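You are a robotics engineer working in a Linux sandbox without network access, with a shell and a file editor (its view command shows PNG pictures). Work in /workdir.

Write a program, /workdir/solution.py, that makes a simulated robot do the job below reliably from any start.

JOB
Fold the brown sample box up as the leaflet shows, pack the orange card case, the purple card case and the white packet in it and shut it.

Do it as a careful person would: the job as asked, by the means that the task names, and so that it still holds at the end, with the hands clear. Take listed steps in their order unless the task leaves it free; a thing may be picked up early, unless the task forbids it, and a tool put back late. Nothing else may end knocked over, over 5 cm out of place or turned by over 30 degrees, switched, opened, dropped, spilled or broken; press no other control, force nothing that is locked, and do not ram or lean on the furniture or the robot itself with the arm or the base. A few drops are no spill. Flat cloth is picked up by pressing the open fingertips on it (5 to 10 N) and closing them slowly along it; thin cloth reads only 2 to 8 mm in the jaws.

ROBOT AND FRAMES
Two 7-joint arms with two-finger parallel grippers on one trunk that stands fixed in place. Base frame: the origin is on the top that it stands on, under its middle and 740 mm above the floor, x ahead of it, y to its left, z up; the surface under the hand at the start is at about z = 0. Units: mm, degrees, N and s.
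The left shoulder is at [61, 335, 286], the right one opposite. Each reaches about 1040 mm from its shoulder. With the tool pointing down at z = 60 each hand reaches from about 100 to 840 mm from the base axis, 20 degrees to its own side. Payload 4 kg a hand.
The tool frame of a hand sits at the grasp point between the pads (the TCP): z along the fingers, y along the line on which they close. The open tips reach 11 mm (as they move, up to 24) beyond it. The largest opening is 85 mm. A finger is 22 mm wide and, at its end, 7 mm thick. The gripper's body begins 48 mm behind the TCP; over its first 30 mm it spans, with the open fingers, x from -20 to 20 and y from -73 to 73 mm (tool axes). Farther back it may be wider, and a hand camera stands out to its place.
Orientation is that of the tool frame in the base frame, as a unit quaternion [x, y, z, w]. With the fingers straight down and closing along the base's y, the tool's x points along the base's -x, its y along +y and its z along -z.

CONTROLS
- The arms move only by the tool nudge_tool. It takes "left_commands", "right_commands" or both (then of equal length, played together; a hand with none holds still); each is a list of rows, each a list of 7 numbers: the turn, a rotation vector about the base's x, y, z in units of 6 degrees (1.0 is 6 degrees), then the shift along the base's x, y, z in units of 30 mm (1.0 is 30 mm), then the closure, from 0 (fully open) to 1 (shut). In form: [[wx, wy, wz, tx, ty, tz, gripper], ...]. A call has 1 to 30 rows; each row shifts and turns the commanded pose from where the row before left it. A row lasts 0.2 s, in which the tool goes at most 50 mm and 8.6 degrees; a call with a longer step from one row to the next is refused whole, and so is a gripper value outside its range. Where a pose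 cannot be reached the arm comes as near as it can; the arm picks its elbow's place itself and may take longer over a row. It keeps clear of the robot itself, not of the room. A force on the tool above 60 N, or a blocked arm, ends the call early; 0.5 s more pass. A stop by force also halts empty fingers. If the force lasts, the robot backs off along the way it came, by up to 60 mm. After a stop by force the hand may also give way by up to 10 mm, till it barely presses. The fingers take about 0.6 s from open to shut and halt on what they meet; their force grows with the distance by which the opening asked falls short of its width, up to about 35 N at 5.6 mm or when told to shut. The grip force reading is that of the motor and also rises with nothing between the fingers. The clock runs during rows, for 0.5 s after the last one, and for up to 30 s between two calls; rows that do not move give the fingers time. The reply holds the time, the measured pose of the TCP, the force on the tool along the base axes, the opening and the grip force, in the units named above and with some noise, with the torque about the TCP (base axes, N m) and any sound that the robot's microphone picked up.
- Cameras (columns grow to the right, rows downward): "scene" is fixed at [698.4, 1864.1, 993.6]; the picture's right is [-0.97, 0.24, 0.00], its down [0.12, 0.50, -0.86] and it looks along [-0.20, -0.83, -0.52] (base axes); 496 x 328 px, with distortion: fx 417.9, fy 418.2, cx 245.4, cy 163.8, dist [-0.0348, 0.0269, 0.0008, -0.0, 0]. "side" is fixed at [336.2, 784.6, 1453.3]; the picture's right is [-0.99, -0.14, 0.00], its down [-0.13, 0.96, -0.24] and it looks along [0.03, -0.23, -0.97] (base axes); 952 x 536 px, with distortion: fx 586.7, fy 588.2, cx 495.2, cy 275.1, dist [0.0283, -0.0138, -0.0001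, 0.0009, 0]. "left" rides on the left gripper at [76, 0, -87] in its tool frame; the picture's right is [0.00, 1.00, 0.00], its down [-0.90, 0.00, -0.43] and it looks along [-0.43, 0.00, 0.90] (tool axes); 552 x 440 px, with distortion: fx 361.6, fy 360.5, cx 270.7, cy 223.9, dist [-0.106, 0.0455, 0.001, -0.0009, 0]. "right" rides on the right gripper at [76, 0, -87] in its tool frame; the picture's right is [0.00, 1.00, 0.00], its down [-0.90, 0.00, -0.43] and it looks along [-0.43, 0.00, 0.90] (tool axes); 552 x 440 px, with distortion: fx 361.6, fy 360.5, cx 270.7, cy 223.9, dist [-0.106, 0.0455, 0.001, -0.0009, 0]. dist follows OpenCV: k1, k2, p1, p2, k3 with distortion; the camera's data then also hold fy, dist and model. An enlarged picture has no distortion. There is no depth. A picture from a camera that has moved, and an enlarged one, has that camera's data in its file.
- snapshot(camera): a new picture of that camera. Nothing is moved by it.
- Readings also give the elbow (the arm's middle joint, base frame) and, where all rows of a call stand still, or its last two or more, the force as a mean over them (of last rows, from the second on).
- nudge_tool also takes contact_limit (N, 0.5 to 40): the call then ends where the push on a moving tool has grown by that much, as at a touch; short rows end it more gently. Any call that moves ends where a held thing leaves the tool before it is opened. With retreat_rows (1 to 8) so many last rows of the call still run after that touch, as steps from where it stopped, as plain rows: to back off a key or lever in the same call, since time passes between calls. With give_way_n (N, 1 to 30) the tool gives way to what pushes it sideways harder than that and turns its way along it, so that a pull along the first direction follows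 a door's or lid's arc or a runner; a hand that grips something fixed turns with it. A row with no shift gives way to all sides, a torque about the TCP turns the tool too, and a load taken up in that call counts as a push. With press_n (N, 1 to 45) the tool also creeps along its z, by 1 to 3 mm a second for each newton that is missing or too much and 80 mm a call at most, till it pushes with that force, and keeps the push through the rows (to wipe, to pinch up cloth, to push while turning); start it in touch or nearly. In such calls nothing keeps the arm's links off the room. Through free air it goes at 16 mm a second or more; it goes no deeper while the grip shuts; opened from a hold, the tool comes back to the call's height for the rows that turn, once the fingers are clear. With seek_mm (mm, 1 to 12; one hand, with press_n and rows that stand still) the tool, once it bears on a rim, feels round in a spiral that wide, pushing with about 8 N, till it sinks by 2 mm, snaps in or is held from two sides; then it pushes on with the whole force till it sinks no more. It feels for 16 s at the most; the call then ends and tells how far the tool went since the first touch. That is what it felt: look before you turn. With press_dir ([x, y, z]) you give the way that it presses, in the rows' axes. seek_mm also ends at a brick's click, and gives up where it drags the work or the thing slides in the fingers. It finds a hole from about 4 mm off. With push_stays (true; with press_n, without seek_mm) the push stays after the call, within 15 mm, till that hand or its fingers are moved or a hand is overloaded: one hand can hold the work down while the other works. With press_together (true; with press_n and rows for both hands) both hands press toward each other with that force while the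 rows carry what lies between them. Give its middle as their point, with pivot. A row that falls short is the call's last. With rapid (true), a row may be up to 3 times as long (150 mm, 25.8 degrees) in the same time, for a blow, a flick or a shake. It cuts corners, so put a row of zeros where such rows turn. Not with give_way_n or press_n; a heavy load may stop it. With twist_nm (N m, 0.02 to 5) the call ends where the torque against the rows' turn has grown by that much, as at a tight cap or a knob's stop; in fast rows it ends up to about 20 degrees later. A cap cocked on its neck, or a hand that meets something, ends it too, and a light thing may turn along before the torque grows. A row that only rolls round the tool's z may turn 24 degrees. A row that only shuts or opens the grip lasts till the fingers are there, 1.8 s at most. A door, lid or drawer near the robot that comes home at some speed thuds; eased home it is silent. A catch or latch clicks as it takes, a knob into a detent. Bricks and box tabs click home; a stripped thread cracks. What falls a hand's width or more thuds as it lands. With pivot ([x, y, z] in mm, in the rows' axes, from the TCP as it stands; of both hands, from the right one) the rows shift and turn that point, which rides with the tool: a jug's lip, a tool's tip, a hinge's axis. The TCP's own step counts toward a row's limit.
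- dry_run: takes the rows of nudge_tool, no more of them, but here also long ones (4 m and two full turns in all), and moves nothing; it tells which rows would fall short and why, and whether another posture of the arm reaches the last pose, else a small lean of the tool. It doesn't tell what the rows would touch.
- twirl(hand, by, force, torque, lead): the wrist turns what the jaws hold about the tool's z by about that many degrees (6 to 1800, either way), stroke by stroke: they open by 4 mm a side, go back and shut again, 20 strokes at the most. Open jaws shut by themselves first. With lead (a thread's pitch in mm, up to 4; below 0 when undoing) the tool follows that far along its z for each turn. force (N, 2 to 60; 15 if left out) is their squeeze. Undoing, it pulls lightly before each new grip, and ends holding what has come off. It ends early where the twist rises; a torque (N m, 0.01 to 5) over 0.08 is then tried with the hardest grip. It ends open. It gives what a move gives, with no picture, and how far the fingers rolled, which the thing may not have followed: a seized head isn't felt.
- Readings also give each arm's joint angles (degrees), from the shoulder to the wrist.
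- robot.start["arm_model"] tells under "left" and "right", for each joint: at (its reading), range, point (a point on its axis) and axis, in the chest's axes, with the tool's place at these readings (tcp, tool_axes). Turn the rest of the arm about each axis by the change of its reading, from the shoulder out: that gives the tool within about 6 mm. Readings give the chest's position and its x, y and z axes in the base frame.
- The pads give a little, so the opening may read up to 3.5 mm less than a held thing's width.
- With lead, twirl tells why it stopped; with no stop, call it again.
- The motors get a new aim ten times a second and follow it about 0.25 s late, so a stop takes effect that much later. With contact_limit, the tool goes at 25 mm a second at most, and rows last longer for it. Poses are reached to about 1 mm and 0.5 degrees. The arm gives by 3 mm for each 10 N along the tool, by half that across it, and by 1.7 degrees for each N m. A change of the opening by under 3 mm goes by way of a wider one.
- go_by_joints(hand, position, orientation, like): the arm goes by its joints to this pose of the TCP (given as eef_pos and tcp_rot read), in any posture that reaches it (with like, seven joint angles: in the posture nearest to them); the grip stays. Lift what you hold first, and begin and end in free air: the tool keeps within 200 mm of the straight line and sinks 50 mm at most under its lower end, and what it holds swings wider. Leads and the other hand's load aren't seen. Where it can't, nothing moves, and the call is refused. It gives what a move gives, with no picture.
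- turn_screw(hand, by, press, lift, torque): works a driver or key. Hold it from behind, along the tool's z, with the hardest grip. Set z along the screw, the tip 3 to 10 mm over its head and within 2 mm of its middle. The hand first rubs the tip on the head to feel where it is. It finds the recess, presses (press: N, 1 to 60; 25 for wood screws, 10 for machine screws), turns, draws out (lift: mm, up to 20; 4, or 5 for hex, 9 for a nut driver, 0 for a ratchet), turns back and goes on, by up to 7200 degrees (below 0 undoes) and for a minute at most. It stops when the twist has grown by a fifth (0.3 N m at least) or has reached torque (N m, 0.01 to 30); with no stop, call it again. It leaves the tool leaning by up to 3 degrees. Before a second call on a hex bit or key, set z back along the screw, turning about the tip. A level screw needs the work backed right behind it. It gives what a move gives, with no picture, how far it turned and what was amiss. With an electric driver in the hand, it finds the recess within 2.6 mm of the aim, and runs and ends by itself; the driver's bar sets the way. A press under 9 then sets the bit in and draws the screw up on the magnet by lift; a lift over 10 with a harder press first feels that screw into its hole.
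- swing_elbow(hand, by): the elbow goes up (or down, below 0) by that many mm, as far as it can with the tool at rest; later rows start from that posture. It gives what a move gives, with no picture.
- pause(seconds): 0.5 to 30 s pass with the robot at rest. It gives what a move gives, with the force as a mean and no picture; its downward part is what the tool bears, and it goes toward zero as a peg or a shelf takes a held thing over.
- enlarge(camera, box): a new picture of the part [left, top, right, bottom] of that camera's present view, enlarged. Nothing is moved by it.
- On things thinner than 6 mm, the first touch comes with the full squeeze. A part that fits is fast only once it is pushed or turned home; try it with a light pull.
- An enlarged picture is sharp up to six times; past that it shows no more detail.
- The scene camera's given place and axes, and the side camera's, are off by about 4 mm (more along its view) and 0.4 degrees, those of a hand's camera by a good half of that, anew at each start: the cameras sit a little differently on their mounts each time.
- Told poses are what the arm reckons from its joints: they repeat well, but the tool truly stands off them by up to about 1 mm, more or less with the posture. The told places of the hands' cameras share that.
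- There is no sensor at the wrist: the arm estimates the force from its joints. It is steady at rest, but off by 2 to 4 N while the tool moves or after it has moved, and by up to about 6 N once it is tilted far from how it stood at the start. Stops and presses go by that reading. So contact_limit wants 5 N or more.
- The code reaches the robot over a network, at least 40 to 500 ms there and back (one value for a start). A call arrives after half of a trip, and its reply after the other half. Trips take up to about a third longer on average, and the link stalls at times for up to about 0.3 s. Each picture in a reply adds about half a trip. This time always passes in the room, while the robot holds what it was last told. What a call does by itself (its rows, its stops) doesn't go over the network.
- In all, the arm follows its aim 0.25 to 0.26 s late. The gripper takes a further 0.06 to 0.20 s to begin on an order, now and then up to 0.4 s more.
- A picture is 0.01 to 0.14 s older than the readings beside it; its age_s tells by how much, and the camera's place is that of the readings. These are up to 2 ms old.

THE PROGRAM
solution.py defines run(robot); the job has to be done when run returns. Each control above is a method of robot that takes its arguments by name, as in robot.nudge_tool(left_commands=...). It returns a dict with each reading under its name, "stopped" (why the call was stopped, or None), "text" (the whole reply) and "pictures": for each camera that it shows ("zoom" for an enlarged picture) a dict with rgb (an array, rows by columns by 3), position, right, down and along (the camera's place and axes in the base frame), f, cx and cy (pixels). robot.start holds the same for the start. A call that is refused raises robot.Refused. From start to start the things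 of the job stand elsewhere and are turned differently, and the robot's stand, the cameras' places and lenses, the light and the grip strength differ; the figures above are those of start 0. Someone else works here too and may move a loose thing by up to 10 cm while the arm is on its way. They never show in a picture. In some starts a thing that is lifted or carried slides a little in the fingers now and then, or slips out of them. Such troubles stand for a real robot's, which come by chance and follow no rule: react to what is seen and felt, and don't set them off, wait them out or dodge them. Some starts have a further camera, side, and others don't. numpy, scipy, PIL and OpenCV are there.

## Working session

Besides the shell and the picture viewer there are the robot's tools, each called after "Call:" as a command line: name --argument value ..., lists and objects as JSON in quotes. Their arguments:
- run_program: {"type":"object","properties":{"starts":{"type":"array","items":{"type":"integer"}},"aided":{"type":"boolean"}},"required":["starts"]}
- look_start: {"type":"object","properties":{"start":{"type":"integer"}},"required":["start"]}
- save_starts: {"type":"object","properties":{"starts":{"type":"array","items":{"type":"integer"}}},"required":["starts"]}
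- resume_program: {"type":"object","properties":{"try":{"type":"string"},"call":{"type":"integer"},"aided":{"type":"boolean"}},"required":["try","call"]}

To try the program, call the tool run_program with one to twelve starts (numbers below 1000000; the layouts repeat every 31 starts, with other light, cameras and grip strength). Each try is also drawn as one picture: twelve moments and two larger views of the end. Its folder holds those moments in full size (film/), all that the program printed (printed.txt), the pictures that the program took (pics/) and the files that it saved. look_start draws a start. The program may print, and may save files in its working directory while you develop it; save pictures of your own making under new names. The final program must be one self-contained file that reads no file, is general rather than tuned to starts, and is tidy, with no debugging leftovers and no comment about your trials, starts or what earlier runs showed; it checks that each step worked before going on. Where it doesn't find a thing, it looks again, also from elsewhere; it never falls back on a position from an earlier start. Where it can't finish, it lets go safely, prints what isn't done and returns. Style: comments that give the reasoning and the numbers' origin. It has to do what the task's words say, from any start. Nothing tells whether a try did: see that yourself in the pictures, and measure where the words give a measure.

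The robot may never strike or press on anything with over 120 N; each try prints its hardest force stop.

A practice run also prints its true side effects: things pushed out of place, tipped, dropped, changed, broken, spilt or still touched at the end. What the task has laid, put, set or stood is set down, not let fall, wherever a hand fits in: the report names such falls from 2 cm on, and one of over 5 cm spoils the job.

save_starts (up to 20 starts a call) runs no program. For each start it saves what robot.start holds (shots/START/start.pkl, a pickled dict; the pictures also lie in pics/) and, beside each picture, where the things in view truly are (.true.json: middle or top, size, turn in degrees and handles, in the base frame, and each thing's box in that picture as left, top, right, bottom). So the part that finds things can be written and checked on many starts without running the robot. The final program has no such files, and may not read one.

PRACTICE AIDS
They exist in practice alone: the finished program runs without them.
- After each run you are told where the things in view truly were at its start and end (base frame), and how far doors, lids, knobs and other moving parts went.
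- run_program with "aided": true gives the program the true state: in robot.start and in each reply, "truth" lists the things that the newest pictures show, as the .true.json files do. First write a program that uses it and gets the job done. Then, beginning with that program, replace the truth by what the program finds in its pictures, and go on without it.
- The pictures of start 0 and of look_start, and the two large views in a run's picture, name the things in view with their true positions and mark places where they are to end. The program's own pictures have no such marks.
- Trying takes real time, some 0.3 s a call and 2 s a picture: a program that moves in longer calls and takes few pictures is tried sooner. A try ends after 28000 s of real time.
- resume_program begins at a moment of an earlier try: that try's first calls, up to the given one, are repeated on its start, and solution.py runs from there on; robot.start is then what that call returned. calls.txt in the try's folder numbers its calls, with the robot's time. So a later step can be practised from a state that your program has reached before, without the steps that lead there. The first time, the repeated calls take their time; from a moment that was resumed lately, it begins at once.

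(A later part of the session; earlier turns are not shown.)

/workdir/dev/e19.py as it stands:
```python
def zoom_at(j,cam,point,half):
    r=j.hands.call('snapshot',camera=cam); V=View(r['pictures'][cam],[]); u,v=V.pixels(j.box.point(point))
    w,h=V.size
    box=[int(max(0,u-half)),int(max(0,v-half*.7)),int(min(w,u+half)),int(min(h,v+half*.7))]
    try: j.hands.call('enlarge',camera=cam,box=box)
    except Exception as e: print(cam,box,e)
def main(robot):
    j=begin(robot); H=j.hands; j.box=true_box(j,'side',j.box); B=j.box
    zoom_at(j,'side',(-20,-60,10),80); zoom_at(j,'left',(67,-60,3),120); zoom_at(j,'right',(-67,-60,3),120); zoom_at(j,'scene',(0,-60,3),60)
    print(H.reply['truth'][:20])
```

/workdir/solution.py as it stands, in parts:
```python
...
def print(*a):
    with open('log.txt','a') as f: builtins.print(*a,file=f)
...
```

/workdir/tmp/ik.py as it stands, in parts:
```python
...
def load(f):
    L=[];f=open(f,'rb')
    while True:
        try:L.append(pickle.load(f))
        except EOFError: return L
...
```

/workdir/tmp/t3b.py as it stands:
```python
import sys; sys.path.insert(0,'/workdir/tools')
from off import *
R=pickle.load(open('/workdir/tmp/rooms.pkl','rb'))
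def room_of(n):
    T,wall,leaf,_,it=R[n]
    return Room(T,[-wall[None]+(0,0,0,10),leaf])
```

View /workdir/tmp/m.png

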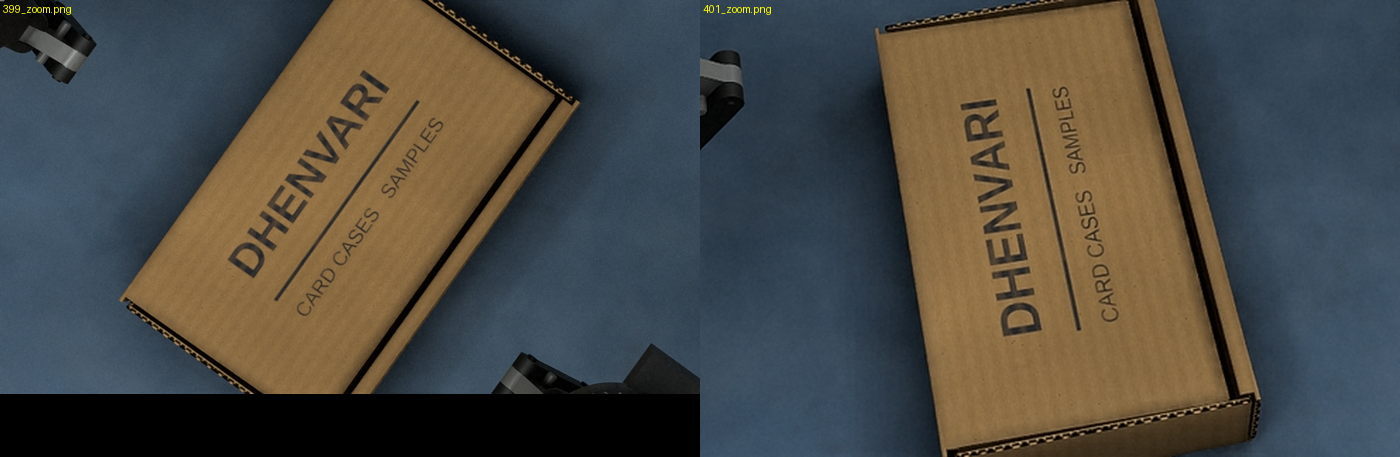

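```bash
cd /workdir; for n in 030 032 035 036 037 038; do echo "== $n $(grep -o 'def main.*' -A0 runs/${n}*/solution.py | head -1)"; cut -c1-170 runs/${n}_start26/log.txt | head -48; done 2>&1 | head -190; cat dev/e21.py | tail -12
```

```text
== 030 def main(robot):
   plan 32 worker left cam -175 hold [-70.0, 35.0, 5.0] roll 7 lean [-8.0, 11.0]
[90] ready t=182 box [429.2, -89.4] y175.0 LS=66 LFE=80 LBE=-7 RS=77 RFE=81 | l [24.6, -179.4, 74.6] f[1, -1, 2] | r [-70.1, 34.9, 3.2] f[1, -1, 33]
[92] 34 d[1.2, 2.5] 0.7 FW=69 WT=9 IW=8 RFE=83 | l [25.0, -95.4, 88.2] f[0, -4, 3]
[93] 36 aim [25.0, -77.3, 88.5]  d[1.2, 2.5] 0.7 FW=80 LFE=85 RFE=87 | l [24.7, -77.9, 90.2] f[3, -4, 6]
[94] 38 aim [25.0, -53.1, 81.7]  d[1.2, 2.5] 0.7 FW=94 WT=12 IW=11 LFE=101 RFE=110 | l [24.3, -52.0, 86.3] f[0, -4, 9]
[95] 40 aim [25.0, -38.8, 72.7]  d[1.2, 2.5] 0.7 FW=98 WT=25 IW=14 LFE=112 RFE=139 | l [24.2, -37.9, 76.0] f[2, -2, 8]
[96] 42 aim [25.0, -35.2, 63.8]  d[1.2, 2.5] 0.7 WT=37 LS=67 LFE=120 RFE=142 | l [24.1, -33.5, 67.9] f[0, 1, 9]
[97] 44 aim [25.0, -34.3, 54.1]  d[1.2, 2.5] 0.7 WT=51 LS=72 LFE=128 RFE=138 | l [24.2, -30.6, 59.4] f[0, 1, 9]
[98] 46 aim [25.0, -33.9, 45.3]  d[1.2, 2.5] 0.7 WT=56 LS=75 LFE=132 RFE=138 | l [24.1, -29.3, 56.3] f[3, 0, 18]
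[99] 48 aim [25.0, -37.5, 39.7]  d[1.2, 2.5] 0.7 WT=58 LS=76 LFE=133 RFE=137 | l [24.0, -29.3, 55.2] f[5, 3, 26]
[100] 50 aim [25.0, -42.5, 33.7]  d[1.2, 2.5] 0.7 WT=60 LS=77 LFE=134 RFE=136 | l [24.0, -29.4, 54.1] f[6, 7, 33]
[101] 52 aim [25.0, -48.9, 27.8]  d[1.2, 2.5] 0.7 WT=62 LS=78 LFE=136 RS=77 RFE=137 | l [23.8, -30.5, 53.2] f[5, 12, 39]
[102] 54 aim [25.0, -56.4, 22.2]  d[1.2, 2.3] 0.7 WT=64 LS=79 LFE=136 RS=78 RFE=138 | l [22.5, -34.4, 52.3] f[7, 16, 46]
[103] 56 aim [25.0, -56.4, 22.2]  d[1.2, 2.3] 0.7 WT=66 IW=12 LS=80 LFE=138 RS=79 RFE=139 | l [22.3, -34.7, 51.7] f[7, 16, 45]
[104] 58 aim [25.0, -42.5, 33.7]  d[1.0, 2.3] 0.7 WT=68 IW=12 LS=80 LFE=138 | l [22.2, -35.1, 51.5] f[2, 1, 31]
[105] 60 aim [25.0, -33.9, 45.3]  d[1.0, 2.3] 0.7  | l [22.3, -35.0, 51.6] f[-1, -5, 13]
[106] 62 aim [25.0, -48.9, 72.7]  d[1.0, 2.3] 0.7 FW=88 WT=46 IW=4 LS=74 LFE=99 RS=79 RFE=95 | l [25.4, -48.6, 72.9] f[-2, -1, 2]
[107] 64 aim [25.0, -63.9, 100.0]  d[1.0, 2.3] 0.7 FW=55 WT=37 IW=1 LS=74 LFE=80 RFE=81 | l [25.4, -63.7, 100.3] f[1, 0, -1]
   plan 39 worker left cam 180 hold [-70.0, 35.0, 5.0] roll 6 lean [-8.0, 12.0]
[110] ready t=208 box [428.6, -91.4] y175.5 FW=55 WT=37 LS=74 LFE=80 LBE=-7 RS=78 RFE=81 | l [-0.4, -98.7, 95.6] f[1, 0, 2] g18.9 | r [-70.6, 34.6, 3.1] f[0, 1, 32]
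[111] 2 d[0.0, 0.0] 0.0  | l [-0.5, -91.9, 87.0] f[-1, -2, 1] g18.9
[112] 4 aim [-0.0, -79.0, 82.9]  d[0.0, 0.0] 0.0 FW=60 WT=38 | l [-0.3, -79.5, 83.1] f[0, -3, 1] g18.9
[113] 6 aim [-0.0, -68.8, 76.8]  d[0.0, 0.0] 0.0 FW=68 WT=41 LS=72 LFE=82 RS=77 RFE=83 | l [-0.4, -68.9, 76.8] f[1, -1, 1] g21.2
[114] 8 aim [-0.0, -62.4, 67.4]  d[0.0, 0.0] 0.0 FW=72 WT=47 LS=72 LFE=83 RFE=84 | l [-0.6, -63.6, 68.5] f[1, -1, 4] g29.9
[115] 10 aim [0.0, -58.0, 56.8]  d[0.0, 0.0] 0.0 FW=79 IW=1 LFE=88 RFE=86 | l [-1.3, -58.3, 63.2] f[3, -3, 15] g38.9
[116] 12 aim [0.0, -56.4, 48.6]  d[0.0, 0.0] 0.0 FW=82 WT=51 IW=-2 LFE=92 RFE=89 | l [-1.2, -56.2, 60.8] f[4, -5, 25] g42.1
[117] 14 aim [0.0, -55.6, 40.5]  d[0.0, 0.0] 0.0 FW=83 WT=54 IW=-4 LFE=95 RFE=92 | l [-1.5, -55.2, 58.7] f[5, -6, 37] g46.7
[118] 16 aim [-0.0, -55.9, 32.9]  d[0.0, 0.0] 0.0 FW=80 WT=65 LS=72 LFE=96 | l [-1.5, -56.1, 51.8] f[4, -3, 32] g57.5
[119] 18 aim [0.0, -57.1, 28.1]  d[0.0, 0.0] 0.0 FW=54 WT=85 IW=9 LS=75 LFE=85 RS=79 RFE=81 | l [-1.5, -56.4, 32.3] f[1, 1, 9] g39.6
[120] 20 aim [-0.0, -59.1, 24.2]  d[0.0, 0.0] 0.0 FW=51 WT=89 LFE=87 RFE=83 | l [-1.6, -57.6, 28.8] f[0, -1, 8] g34.7
[121] 22 aim [0.0, -61.8, 21.0]  d[0.0, 0.0] 0.0 FW=50 WT=91 LFE=87 | l [-1.7, -60.1, 25.1] f[0, 1, 6] g35.2
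[122] 24 aim [0.0, -65.0, 18.6]  d[0.0, 0.0] 0.0 FW=50 LFE=88 RFE=84 | l [-1.3, -62.9, 24.1] f[-1, 2, 7] g35.6
[123] 26 aim [0.0, -68.0, 16.8]  d[0.0, 0.0] 0.0 FW=48 WT=94 LS=77 LFE=90 RS=80 RFE=85 | l [-1.5, -65.3, 22.3] f[0, 2, 9] g35.6
[124] 28 aim [0.0, -68.0, 16.8]  d[0.0, 0.0] 0.0  | l [-1.5, -65.4, 22.2] f[0, 2, 9] g35.6
   TEXT 125 stopped in row 2 (left hand): the held thing left the tool; the commanded pose is now the measured one
[125] 30 aim [0.0, -68.0, 17.3] stopped in row 2 (left hand): the held thing left the tool; the commanded pose is now the measured one d[0.0, 0.0] 0.0 FW=51 WT=92 IW=8 LS
[126] 32 aim [0.0, -68.0, 46.1]  d[0.2, 0.0] 0.0 FW=62 WT=64 IW=3 LS=74 LFE=80 RS=78 RFE=82 | l [0.0, -68.0, 46.0] f[0, -2, 2] g34.7
[127] 34 aim [0.0, -68.0, 75.0]  d[0.2, 0.0] 0.0 FW=56 WT=53 IW=1 RFE=81 | l [0.3, -68.0, 73.9] f[-1, 0, 0] g31.5
[128] end t=229 box [428.4, -91.4] y175.5 FW=54 WT=53 LS=74 LFE=80 LBE=-7 RS=78 RFE=81 | l [0.3, -68.0, 73.9] f[-1, 0, 0] g31.5 | r [-70.4, 34.9, 4.1] f[1, 2, 5]
== 032 def main(robot):
   plan 31 worker left cam 90 hold [-70.0, 55.0, 6.0] roll 7 lean [-14.0, 3.0]
[109] ready t=212 box [428.6, -91.2] y175.5 FW=56 WT=25 LS=72 LFE=80 LBE=-7 RS=77 RFE=84 | l [24.9, -107.0, 112.1] f[0, 0, 1] | r [-70.8, 54.0, 4.4] f[0, 0, 31]
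[110] 2 d[-0.2, -0.2] -0.0  | l [24.2, -106.6, 90.4] f[0, 0, 1]
[111] 4 aim [25.0, -106.9, 84.9]  d[-0.2, -0.0] 0.0 FW=53 WT=28 | l [24.3, -107.4, 87.1] f[2, -2, 6]
[112] 6 aim [25.0, -98.1, 83.2]  d[-0.2, -0.0] 0.0 FW=50 WT=40 IW=6 | l [24.4, -98.5, 85.7] f[1, -3, 8]
[113] 8 aim [25.0, -82.0, 84.3]  d[-0.2, -0.0] 0.0 FW=57 WT=46 IW=8 | l [24.1, -81.9, 86.9] f[1, -2, 8]
[114] 10 aim [25.0, -64.3, 82.4]  d[-0.2, -0.0] 0.0 FW=66 WT=50 IW=9 LFE=80 | l [24.1, -63.7, 85.0] f[2, -1, 8]
[115] 12 aim [25.0, -47.9, 76.6]  d[-0.2, -0.0] 0.0 FW=78 WT=52 IW=10 LFE=90 RFE=86 | l [24.2, -46.0, 80.0] f[2, 1, 7]
[116] 14 aim [25.0, -35.5, 66.7]  d[-0.2, -0.0] 0.0 FW=85 WT=57 IW=12 LS=74 LFE=103 RS=78 RFE=97 | l [23.9, -33.1, 70.7] f[1, 3, 8]
[117] 16 aim [25.0, -31.7, 53.9]  d[-0.4, -0.0] -0.0 FW=86 WT=70 IW=13 LS=80 LFE=111 RS=83 RFE=102 | l [23.6, -28.3, 58.8] f[1, 3, 8]
[118] 18 aim [25.0, -31.2, 40.2]  d[-0.4, -0.0] -0.0 FW=86 WT=88 LS=91 LFE=109 RS=90 RFE=100 | l [23.7, -28.4, 45.4] f[0, 1, 8]
[119] 20 aim [25.0, -32.1, 30.8]  d[-0.4, -0.0] -0.0 WT=90 LS=92 RS=90 | l [23.8, -28.4, 43.8] f[4, -2, 24]
[120] 22 aim [25.0, -34.3, 21.0]  d[-0.4, -0.0] -0.0 IW=14 | l [23.7, -28.3, 43.3] f[9, -2, 40]
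[121] end t=224 box [428.8, -91.4] y175.5 FW=86 WT=89 IW=15 LS=92 LFE=108 LBE=-7 RS=91 RFE=100 RBE=-22 | l [23.7, -28.3, 43.3] f[9, -2, 40] | r [-70.9, 54.1, 4.4] f[0, 0,
== 035 def main(robot):
[{'name': 'brown sample box', 'centre': [429.0, -90.0, 2.0], 'size': [243.0, 143.0, 3.0], 'yaw': 175.0, 'tilt': 0, 'foot_top_z': [0.0, 3.0]}, {'name': 'orange card case',
== 036 def main(robot):
   plan 28 worker left cam 90 hold [0.0, 140.0, 9.0] roll 7 lean [9.0, 26.0]
[108] ready t=212 box [428.3, -91.3] y175.6 FW=56 WT=25 LFE=80 LBE=-7 RBE=-22 | l [-0.2, -107.1, 111.8] f[2, -1, 0] | r [1.3, 140.1, 6.9] f[2, -1, 47]
[109] 12 d[0.1, -0.1] 0.1 FW=75 WT=54 IW=11 LFE=87 LBE=0 RFE=85 | l [-0.7, -47.6, 79.5] f[1, 0, 10]
[110] 14 aim [-0.0, -37.5, 66.1]  d[0.1, -0.1] 0.1 FW=82 WT=61 IW=12 LFE=101 RFE=95 | l [-0.6, -35.3, 70.6] f[0, 0, 8]
[111] 16 aim [-0.0, -31.2, 53.7]  d[0.0, 0.0] 0.0 FW=85 WT=72 IW=13 LS=81 LFE=111 RS=83 RFE=102 RBE=0 | l [-0.8, -27.9, 58.1] f[0, 1, 8]
[112] 18 aim [0.0, -28.1, 40.7]  d[0.0, 0.0] 0.0 FW=86 WT=87 LS=91 RS=90 RFE=102 | l [-1.0, -25.8, 44.2] f[1, 3, 6]
[113] 20 aim [-0.0, -31.7, 26.7]  d[0.0, 0.0] 0.0 WT=88 IW=15 LS=92 RS=90 | l [-0.7, -25.5, 41.3] f[4, 2, 26]
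[114] 22 aim [-0.0, -35.4, 22.8]  d[0.0, 0.0] 0.0 WT=86 IW=18 LFE=110 | l [-0.9, -25.6, 40.7] f[4, 8, 28]
[115] 24 aim [-0.0, -39.0, 19.0]  d[0.0, 0.0] 0.0 WT=84 IW=21 LFE=109 | l [-0.8, -25.9, 39.8] f[4, 11, 32]
[116] 26 aim [0.0, -44.0, 15.3]  d[0.0, 0.0] 0.0 WT=80 IW=28 LFE=108 RFE=100 | l [-0.9, -26.4, 39.1] f[4, 15, 34]
[117] 28 aim [-0.0, -49.3, 12.5]  d[0.0, 0.0] 0.0 FW=90 WT=49 IW=73 LFE=106 RS=85 RFE=93 | l [-1.0, -28.7, 33.7] f[3, 19, 29]
[118] 30 aim [-0.0, -56.3, 11.5]  d[0.0, 0.0] 0.0 FW=91 WT=43 IW=82 LFE=105 RFE=94 | l [-1.0, -29.4, 32.6] f[3, 28, 27]
[119] 32 aim [-0.0, -60.3, 11.5]  d[0.1, -1.0] 0.0 FW=89 WT=71 IW=102 BW=-1 LID=1 LS=88 LFE=90 RS=88 RFE=90 | l [0.8, -50.1, 12.9] f[0, 11, 1]
[120] 34 aim [0.0, -64.3, 11.5]  d[0.1, -1.0] 0.0 IW=103 | l [0.8, -50.4, 13.3] f[0, 15, 1]
[121] 36 aim [0.0, -68.3, 11.5]  d[0.1, -1.6] 0.2 IW=110 | l [0.8, -54.7, 13.1] f[1, 18, 1]
[122] 38 aim [0.0, -72.3, 11.5]  d[0.1, -1.8] 0.0  | l [1.0, -54.9, 13.7] f[0, 21, 0]
[123] 40 aim [0.0, -76.3, 11.5]  d[0.6, -2.6] 0.3  | l [1.8, -55.8, 13.1] f[1, 25, -1]
[124] 42 aim [0.0, -78.3, 11.5]  d[0.7, -3.8] 0.4  | l [2.4, -56.9, 13.3] f[2, 28, 0]
[125] end t=230 box [428.0, -87.6] y176.0 FW=90 WT=71 IW=110 LID=2 LS=88 LFE=90 RS=88 RFE=90 | l [2.4, -56.9, 13.3] f[2, 28, 0] | r [1.1, 137.1, 6.8] f[1, -6, 46]
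== 037 def main(robot):
[124] down2 d[0.2, 0.0] -0.0 FW=90 WT=71 IW=110 BW=-1 LID=1 LS=88 LFE=90 RS=88 RFE=90 | l [1.0, -53.1, 12.2] f[0, 21, 0]
[125] down4 d[0.2, 0.0] -0.0  | l [1.0, -53.1, 11.9] f[1, 21, 2]
[126] down6 d[0.2, 0.0] -0.0  | l [1.0, -53.2, 11.8] f[1, 20, 6]
[127] down8 d[0.2, 0.0] -0.0 WT=72 IW=108 | l [1.0, -53.2, 11.7] f[2, 20, 10]
clock: 232.0
left_eef_pos: [431.2, -38.9, 35.0]
left_tcp_rot: [-0.675, 0.736, 0.033, 0.041]
left_wrist_force: [-3.7, -19.4, 9.6]
left_ft_torque: [-0.35, -0.11, 0.2]
left_finger_gap: 0.0
left_gripper_force: 32.0
left_joint angles: [33.6, 52.2, -24.7, 84.4, 29.7, 54.4, 25.6]
left_elbow: [339.0, 151.9, 546.0]
right_eef_pos: [411.7, -240.0, 27.2]
right_tcp_rot: [0.95, 0.185, 0.145, -0.206]
right_wrist_force: [-0.9, 3.1, 46.5]
right_ft_torque: [0.56, 0.31, 0.2]
right_finger_gap: 0.0
right_gripper_force: 32.3
right_joint angles: [-36.8, 47.3, -37.8, 134.7, 29.1, -3.0, 3.5]
right_elbow: [301.9, -519.
[128] 6 d[0.0, 0.0] 0.0 WT=73 IW=107 | l [0.6, -53.1, 10.4] f[2, 12, 7]
[129] 12 d[0.0, 0.0] 0.0  | l [0.3, -52.9, 9.6] f[1, 5, 3]
[130] 18 d[0.0, 0.0] 0.0 IW=105 | l [-0.9, -51.9, 8.7] f[1, -1, 2]
[131] 24 d[0.0, 0.0] 0.0  | l [-0.2, -46.7, 8.7] f[0, 0, 1]
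[132] 30 d[0.0, 0.0] 0.0  | l [-0.6, -39.8, 8.8] f[-1, 0, 1]
[133] 40 d[0.0, 0.0] 0.0  | l [-0.6, -30.4, 9.6] f[-1, -1, 2]
[135] up t=239 box [428.3, -89.7] y175.6 FW=90 WT=73 IW=105 LFE=90 LBE=-7 RFE=90 RBE=-22 | l [-0.7, -29.8, 85.1] f[0, 1, 1] | r [1.1, 140.6, 6.8] f[1, -3, 48]
== 038 def main(robot):
[140] down2 None d[0.3, 0.1] 0.1 FW=90 WT=74 IW=104 LS=88 LBE=-7 RS=88 RBE=-22 | l [-1.0, -67.2, 50.0] f[0, -1, 5]
[141] down5 None d[0.3, 0.1] 0.1 WT=80 IW=99 | l [-0.9, -66.9, 49.1] f[2, -1, 10]
   TEXT 142 heard: click, click
[142] down8 None d[0.3, 0.1] 0.1 FW=90 | l [-0.9, -66.4, 49.1] f[3, -2, 15]
[143] down11 None d[0.3, 0.1] 0.1  | l [-0.9, -66.0, 49.0] f[4, -2, 20]
[144] down14 None d[0.2, 0.3] 0.1 WT=84 IW=96 | l [-1.0, -65.8, 48.6] f[5, -3, 26]
[145] down17 None d[0.2, 0.3] 0.1 WT=85 IW=94 | l [-1.2, -65.7, 48.4] f[7, -4, 30]
[146] down20 None d[0.2, 0.3] 0.1 WT=87 IW=92 | l [-1.2, -65.6, 48.1] f[8, -5, 36]
[147] down14 None d[0.2, 0.3] 0.1  | l [-1.3, -65.6, 48.2] f[4, -3, 25]
[148] down8 None d[0.0, 0.3] 0.1  | l [-1.3, -65.9, 48.4] f[1, 0, 14]
[149] down2 None d[0.2, 0.3] 0.1 FW=89 | l [-0.8, -67.1, 48.9] f[-1, 1, 3]
[150] down-10 None d[0.3, 0.1] 0.1  | l [0.2, -68.1, 58.6] f[0, -1, 1]
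[151] up t=254 box [428.2, -89.8] y175.7 FW=89 WT=88 IW=91 LS=89 LBE=-7 RS=89 RBE=-22 | l [0.2, -68.1, 58.6] f[0, -1, 1] | r [0.3, 140.9, 74.0] f[1, 1, 1]
def main(robot):
    j=begin(robot); H=j.hands; j.box=true_box(j,'side',j.box); B=j.box
    a=H.aim['left']; Yb=B.axes[:,1]
    for k in (2,4,6,8):
        H.follow('left',[a.shifted(-k*Z)]); show(j,'down'+str(k),hands=['left'])
    print(H.reply['text'][:600]); a=H.aim['left']
    for k in (6,12,18,24,30,40):
        H.follow('left',[a.shifted(k*Yb+min(k/3,6)*Z)]); show(j,str(k),hands=['left'])
    H.go('left',H.aim['left'].lifted_to(HOVER+10),15); show(j,'up','side')
```

```bash
cd /workdir; grep -A5 "^def yielding" runs/036_start26/solution.py; grep -n "STIFF" runs/036_start26/solution.py | head -3; cut -c1-170 runs/031_start26/log.txt | head -16; cut -c1-200 runs/043_start26/log.txt | head -40; cat tmp/t5.py; cat dev/e19.py | head -12
```

```text
def yielding(axes, force):
    """How far beyond a contact the tool has to be sent to push on it with this force."""
    along = axes[:, 2]
    return GIVE_ACROSS * force + (GIVE_ALONG - GIVE_ACROSS) * along * (along @ force)


   plan 31 worker left cam -175 hold [-70.0, 35.0, 6.0] roll 6 lean [2.0, 14.0]
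[90] ready t=182 box [429.2, -89.4] y175.0 LS=66 LFE=80 LBE=-7 RS=77 RFE=81 | l [25.2, -180.4, 75.3] f[1, -2, 0] | r [-69.3, 35.2, 4.9] f[1, -1, 35]
[92] 34 d[1.2, 2.3] 0.7 FW=69 WT=10 IW=9 RFE=83 | l [24.3, -95.7, 88.0] f[1, -4, 5]
[93] 36 aim [25.0, -77.3, 88.5]  d[1.2, 2.3] 0.7 FW=81 LFE=85 RFE=87 | l [24.1, -77.8, 90.4] f[0, -5, 4]
[94] 38 aim [25.0, -52.4, 81.5]  d[1.2, 2.3] 0.7 FW=95 WT=13 IW=11 LFE=102 RFE=114 | l [23.8, -51.5, 85.9] f[0, -3, 10]
[95] 40 aim [25.0, -36.1, 73.2]  d[1.2, 2.3] 0.7 FW=99 WT=26 IW=14 LFE=114 RFE=142 | l [23.8, -36.5, 75.9] f[2, -2, 7]
[96] 42 aim [25.0, -24.5, 71.2]  d[1.2, 2.3] 0.7 FW=100 WT=36 LFE=123 RFE=151 | l [23.8, -26.9, 71.3] f[0, -4, 4]
[97] 44 aim [25.0, -21.1, 70.9]  d[1.2, 2.3] 0.7 WT=37 | l [23.9, -23.3, 71.6] f[0, -4, 5]
[98] 46 aim [25.0, -32.5, 71.4]  d[1.2, 2.3] 0.7 FW=99 WT=36 IW=11 LFE=118 RFE=142 | l [24.7, -31.2, 73.2] f[2, -1, 6]
[99] 48 aim [25.0, -32.1, 65.4]  d[1.2, 2.3] 0.7 WT=42 IW=12 LS=68 LFE=121 RFE=141 | l [24.3, -30.4, 68.1] f[1, 0, 8]
[100] 50 aim [25.0, -27.6, 52.4]  d[1.2, 2.3] 0.7 WT=54 IW=13 LS=73 LFE=132 RFE=145 | l [24.0, -25.7, 58.5] f[3, -1, 13]
[101] 52 aim [25.0, -26.4, 39.4]  d[1.2, 2.3] 0.7 IW=16 LS=74 LFE=134 RFE=147 | l [24.3, -25.0, 56.3] f[8, -7, 33]
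[102] 54 aim [25.0, -31.0, 29.9]  d[1.2, 2.3] 0.7 WT=53 IW=19 LS=75 LFE=136 RFE=146 | l [24.3, -25.0, 54.9] f[11, -4, 45]
[103] 56 aim [25.0, -37.9, 21.7]  d[1.0, 2.3] 0.7 IW=22 LS=76 LFE=138 RFE=144 | l [24.1, -24.8, 53.7] f[11, 1, 54]
   TEXT 104 stopped in row 2 (left hand): the force on the tool passed its limit at 62 N (the readings are from after the stop); the commanded pose is now the measured on
[104] 58 aim [25.0, -46.4, 15.1] stopped in row 2 (left hand): the force on the tool passed its limit at 62 N (the readings are from after the stop); the commanded pose i
   plan 27 worker left cam 95 hold [-55.0, 220.0, 7.0] roll 7 lean [-8.0, 39.0]
[246] ready t=407 box [430.2, -90.8] y175.0 TILT16 WT=82 IW=97 BW=11 LID=4 LS=90 LBE=79 LW=89 RS=89 RBE=82 | l [167.7, 197.3, 76.1] f[0, -1, 0] | r [-54.7, 222.3, 5.3] f[1, -1, 36]
[247] 16 d[0.0, 0.0] 0.0 TILT16 RW=6 | l [158.7, 198.0, 3.3] f[11, -1, 3]
[248] 20 aim [150.8, 197.1, 5.1]  d[0.0, 0.0] 0.0 TILT16  | l [159.3, 197.1, 3.1] f[10, -1, 3]
[249] 24 aim [148.5, 196.9, 18.0]  d[0.0, 0.0] 0.0 TILT16 RW=25 | l [156.1, 196.6, 14.8] f[8, -1, 1]
[250] 28 aim [141.1, 197.0, 27.6]  d[0.0, 0.0] 0.0 TILT16 RW=51 | l [146.3, 196.3, 25.7] f[5, -1, 1]
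[251] 32 aim [126.1, 197.0, 31.5]  d[0.0, 0.0] 0.0 TILT16 RW=80 | l [129.6, 196.4, 33.6] f[5, -4, 7]
[252] 36 aim [109.1, 197.0, 28.8]  d[0.0, 0.0] 0.0 TILT16 RW=113 | l [110.7, 197.2, 30.7] f[2, 0, 7]
[253] 40 aim [97.2, 197.0, 18.0]  d[0.0, 0.0] 0.0 TILT16 RW=145 | l [97.4, 197.6, 19.8] f[2, 1, 5]
[254] 44 aim [93.4, 197.0, 6.4]  d[0.0, 0.0] 0.0 TILT16 RW=170 | l [91.8, 197.7, 8.2] f[0, 0, 6]
[255] 48 aim [114.4, 197.0, 30.2]  d[0.0, 0.0] 0.0 TILT16 RW=112 | l [115.4, 196.7, 29.7] f[1, -1, 0]
[256] 52 aim [141.0, 197.0, 75.0]  d[0.0, 0.0] 0.0 TILT16 RW=88 | l [141.7, 196.7, 75.2] f[-1, 0, 0]
[257] end t=424 box [430.2, -90.8] y175.0 TILT16 WT=82 IW=97 BW=11 LID=4 LS=90 LBE=79 LW=89 RS=89 RBE=82 RW=88 | l [141.7, 196.7, 75.2] f[-1, 0, 0] | r [-55.0, 222.5, 5.3] f[0, -1, 36]
   plan 13 worker right cam 175 hold [25.0, 135.0, 3.0] roll 61 lean [0.0, 0.0]
[264] ready t=437 box [430.2, -90.8] y175.0 TILT16 WT=82 IW=97 BW=11 LID=4 LS=90 LBE=79 LW=89 RS=89 RBE=82 RW=88 | l [25.1, 136.1, 2.8] f[1, -1, 26] | r [-29.4, 300.9, 74.9] f[0, 1, 0]
[265] 16 d[2.4, -1.9] 1.0 TILT15 FL=-0 | r [-29.5, 277.7, 5.1] f[0, 0, 3]
[266] 20 aim [-29.7, 277.0, 5.9]  d[2.4, -1.9] 1.0 TILT15  | r [-29.4, 277.1, 6.4] f[0, 0, 1]
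[267] 24 aim [-29.9, 276.8, 15.7]  d[2.4, -1.9] 1.0 TILT15  | r [-30.0, 276.6, 16.1] f[0, 0, 1]
[268] 28 aim [-30.0, 273.9, 25.9]  d[2.4, -1.9] 1.0 TILT15  | r [-29.6, 274.2, 26.5] f[1, -1, 0]
[269] 32 aim [-30.0, 260.2, 31.2]  d[2.4, -1.9] 1.0 TILT15  | r [-30.2, 260.5, 30.9] f[-1, 1, 1]
[270] 36 aim [-30.0, 242.3, 29.8]  d[2.4, -1.9] 1.0 TILT15  | r [-30.0, 242.4, 29.8] f[-1, 1, 0]
[271] 40 aim [-30.0, 230.1, 20.6]  d[2.4, -1.9] 1.0 TILT15  | r [-29.7, 230.4, 20.2] f[0, 3, 1]
[272] 44 aim [-30.0, 225.3, 5.8]  d[2.4, -1.9] 1.0 TILT15  | r [-29.9, 225.2, 5.6] f[0, 1, 2]
[273] 48 aim [-30.0, 229.0, 15.1]  d[2.4, -1.9] 1.0 TILT15  | r [-29.7, 229.2, 15.4] f[0, 0, 0]
[274] 52 aim [-30.0, 264.5, 30.2]  d[2.4, -1.9] 1.0 TILT15  | r [-29.6, 264.6, 30.3] f[0, 0, 2]
[275] 56 aim [-30.0, 270.5, 75.0]  d[2.4, -1.9] 1.0 TILT15  | r [-29.4, 270.6, 75.4] f[-1, 0, 1]
[276] end t=455 box [428.0, -88.7] y176.0 TILT15 WT=82 IW=97 BW=11 LID=4 LS=90 LBE=79 LW=89 RS=89 RBE=82 RW=88 | l [25.1, 134.2, 2.8] f[2, -3, 28] | r [-29.4, 270.6, 75.4] f[-1, 0, 1]
[278] free t=458 box [427.9, -87.7] y176.4 WT=82 IW=97 BW=12 LID=5 LS=90 LBE=79 LW=89 RS=89 RBE=82 RW=88 | l [25.0, 123.9, 88.1] f[0, 0, 1] | r [-26.9, 273.0, 74.6] f[0, 0, 2]
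from t3b import *
for n in map(int,sys.argv[1:]):
    room=room_of(n); B=Box(*POSES[str(n)]); items=[Item(k,*c,y) for k,(c,y) in R[n][4].items()]
    sc=[share(STEPS[i][0](B.folds),B,room).score for i in(0,1)]; first=int(np.argmax(sc))
    B=B.folded(STEPS[first][1]); order=[1-first]+list(range(2,len(STEPS))); out=f'{n} first {first} {np.round(sc)}'
    while order:
        folds=dict(B.folds); U=[]
        for i in order: U.append((STEPS[i][0](folds),dict(folds))); folds.update(STEPS[i][1])
        s=share(U[0][0],B,room).score
        if s<ROOMY or 'move' not in out:
            t=time.time(); f=work_place(B,U,room,items)
            if f is None: out+=' NO PLACE'; break
            out+=f"\n   move {f[0].origin[:2].round()} {f[0].yaw:.0f} by {f[1][0]} ({time.time()-t:.0f}s)"
            P=sliding(B,f[0],f[1][2],8)
            for it in list(items):
                if in_the_way(it,P,10) or in_the_way(it,[f[0]],45):
                    p=max((parking_place(it,h,room,P,[o for o in items if o is not it]) for h in HANDS),key=lambda p:p[0])
                    out+=' park' if p[1] else ' NOPARK'
                    if p[1]: items[items.index(it)]=p[1]
            B=f[0]; s=share(U[0][0],B,room).score
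        out+=' %d'%s; B=B.folded(STEPS[order.pop(0)][1])
    print(out,flush=True)
def zoom_at(j,cam,point,half):
    r=j.hands.call('snapshot',camera=cam); V=View(r['pictures'][cam],[]); u,v=V.pixels(j.box.point(point))
    w,h=V.size
    box=[int(max(0,u-half)),int(max(0,v-half*.7)),int(min(w,u+half)),int(min(h,v+half*.7))]
    try: j.hands.call('enlarge',camera=cam,box=box)
    except Exception as e: print(cam,box,e)
def main(robot):
    j=begin(robot); H=j.hands; j.box=true_box(j,'side',j.box); B=j.box
    zoom_at(j,'side',(-20,-60,10),80); zoom_at(j,'left',(67,-60,3),120); zoom_at(j,'right',(-67,-60,3),120); zoom_at(j,'scene',(0,-60,3),60)
    print(H.reply['truth'][:20])
```

```bash
cd /workdir; df -h . | tail -1; du -sh runs; grep -n "GIVE_ALONG, GIVE" runs/036_start26/solution.py; cat runs/054_start26/pics/399_zoom.json; cat runs/054_start26/pics/401_zoom.json; python3 -c "
import cv2
for f in ('399','401'): print(cv2.imread(f'runs/054_start26/pics/{f}_zoom.png').shape)"; cat tmp/t3b.py; python3 - <<'E'
import json
t=json.load(open('/workdir/shots/26/pics/000_side.true.json'))
for x in t['things'][:9]: print(x)
E
```

```text
/dev/vda        252G  2.0G   80G   3% /
416M	runs
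315:GIVE_ALONG, GIVE_ACROSS = 0.36, 0.74
{"position": [229.9, 6.0, 1121.8], "right": [-0.707, 0.707, -0.0137], "down": [0.7071, 0.7071, 0.0009], "along": [0.0103, -0.009, -0.9999], "f": 2566.9, "cx": 802.9, "cy": 171.9, "age_s": 0.105}{"position": [880.8, -59.5, 911.6], "right": [0.0456, 0.999, 0.0], "down": [0.7903, -0.0361, -0.6116], "along": [-0.611, 0.0279, -0.7911], "f": 1428.0, "cx": 300.1, "cy": -34.6, "age_s": 0.09}(537, 952, 3)
(324, 496, 3)
import sys; sys.path.insert(0,'/workdir/tools')
from off import *
R=pickle.load(open('/workdir/tmp/rooms.pkl','rb'))
def room_of(n):
    T,wall,leaf,_,it=R[n]
    return Room(T,[-wall[None]+(0,0,0,10),leaf])
{'name': 'brown sample box', 'centre': [218.0, 77.0, 2.0], 'size': [243.0, 143.0, 3.0], 'yaw': 172.0, 'tilt': 0, 'foot_top_z': [0.0, 3.0], 'box': [469, 239, 582, 345]}
{'name': 'orange card case', 'centre': [474.0, -4.0, 9.0], 'size': [59.0, 99.0, 18.0], 'yaw': -36.0, 'tilt': 0, 'foot_top_z': [0.0, 18.0], 'box': [414, 320, 444, 364]}
{'name': 'brown sample box inside', 'top': [218.0, 75.0, 3.0], 'size': [216.0, 106.0], 'yaw': 172.0}
{'name': 'purple card case', 'centre': [364.0, -264.0, 9.0], 'size': [59.0, 99.0, 18.0], 'yaw': -152.0, 'tilt': 0, 'foot_top_z': [0.0, 18.0], 'box': [363, 220, 409, 254]}
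{'name': 'white packet', 'centre': [483.0, -217.0, 10.0], 'size': [44.0, 66.0, 20.0], 'yaw': -101.0, 'tilt': 0, 'foot_top_z': [0.0, 20.0], 'box': [348, 269, 383, 299]}
{'name': 'brown sample box left front ear', 'centre': [374.0, 152.0, 2.0], 'handles': [[368.0, 175.0, 2.0]], 'moves': 'turns', 'axis': [0.99, -0.14, 0.0], 'pivot': [371.0, 124.0, 2.0], 'now': -0.0, 'shut_open': [90.0, 0.0], 'box': [489, 344, 515, 370]}
{'name': 'brown sample box left side', 'centre': [361.0, 56.0, 2.0], 'moves': 'turns', 'axis': [-0.14, -0.99, 0.0], 'pivot': [338.0, 59.0, 2.0], 'now': 0.0, 'shut_open': [90.0, 0.0], 'box': [455, 299, 503, 354]}
{'name': 'brown sample box left back ear', 'centre': [347.0, -36.0, 2.0], 'handles': [[335.0, -54.0, 2.0]], 'moves': 'turns', 'axis': [-0.99, 0.14, 0.0], 'pivot': [351.0, -11.0, 2.0], 'now': 0.0, 'shut_open': [90.0, 0.0], 'box': [446, 283, 469, 309]}
{'name': 'brown sample box front wall', 'centre': [231.0, 170.0, 2.0], 'moves': 'turns', 'axis': [0.99, -0.14, 0.0], 'pivot': [228.0, 148.0, 2.0], 'now': -0.0, 'shut_open': [90.0, 0.0], 'box': [504, 286, 593, 360]}
```

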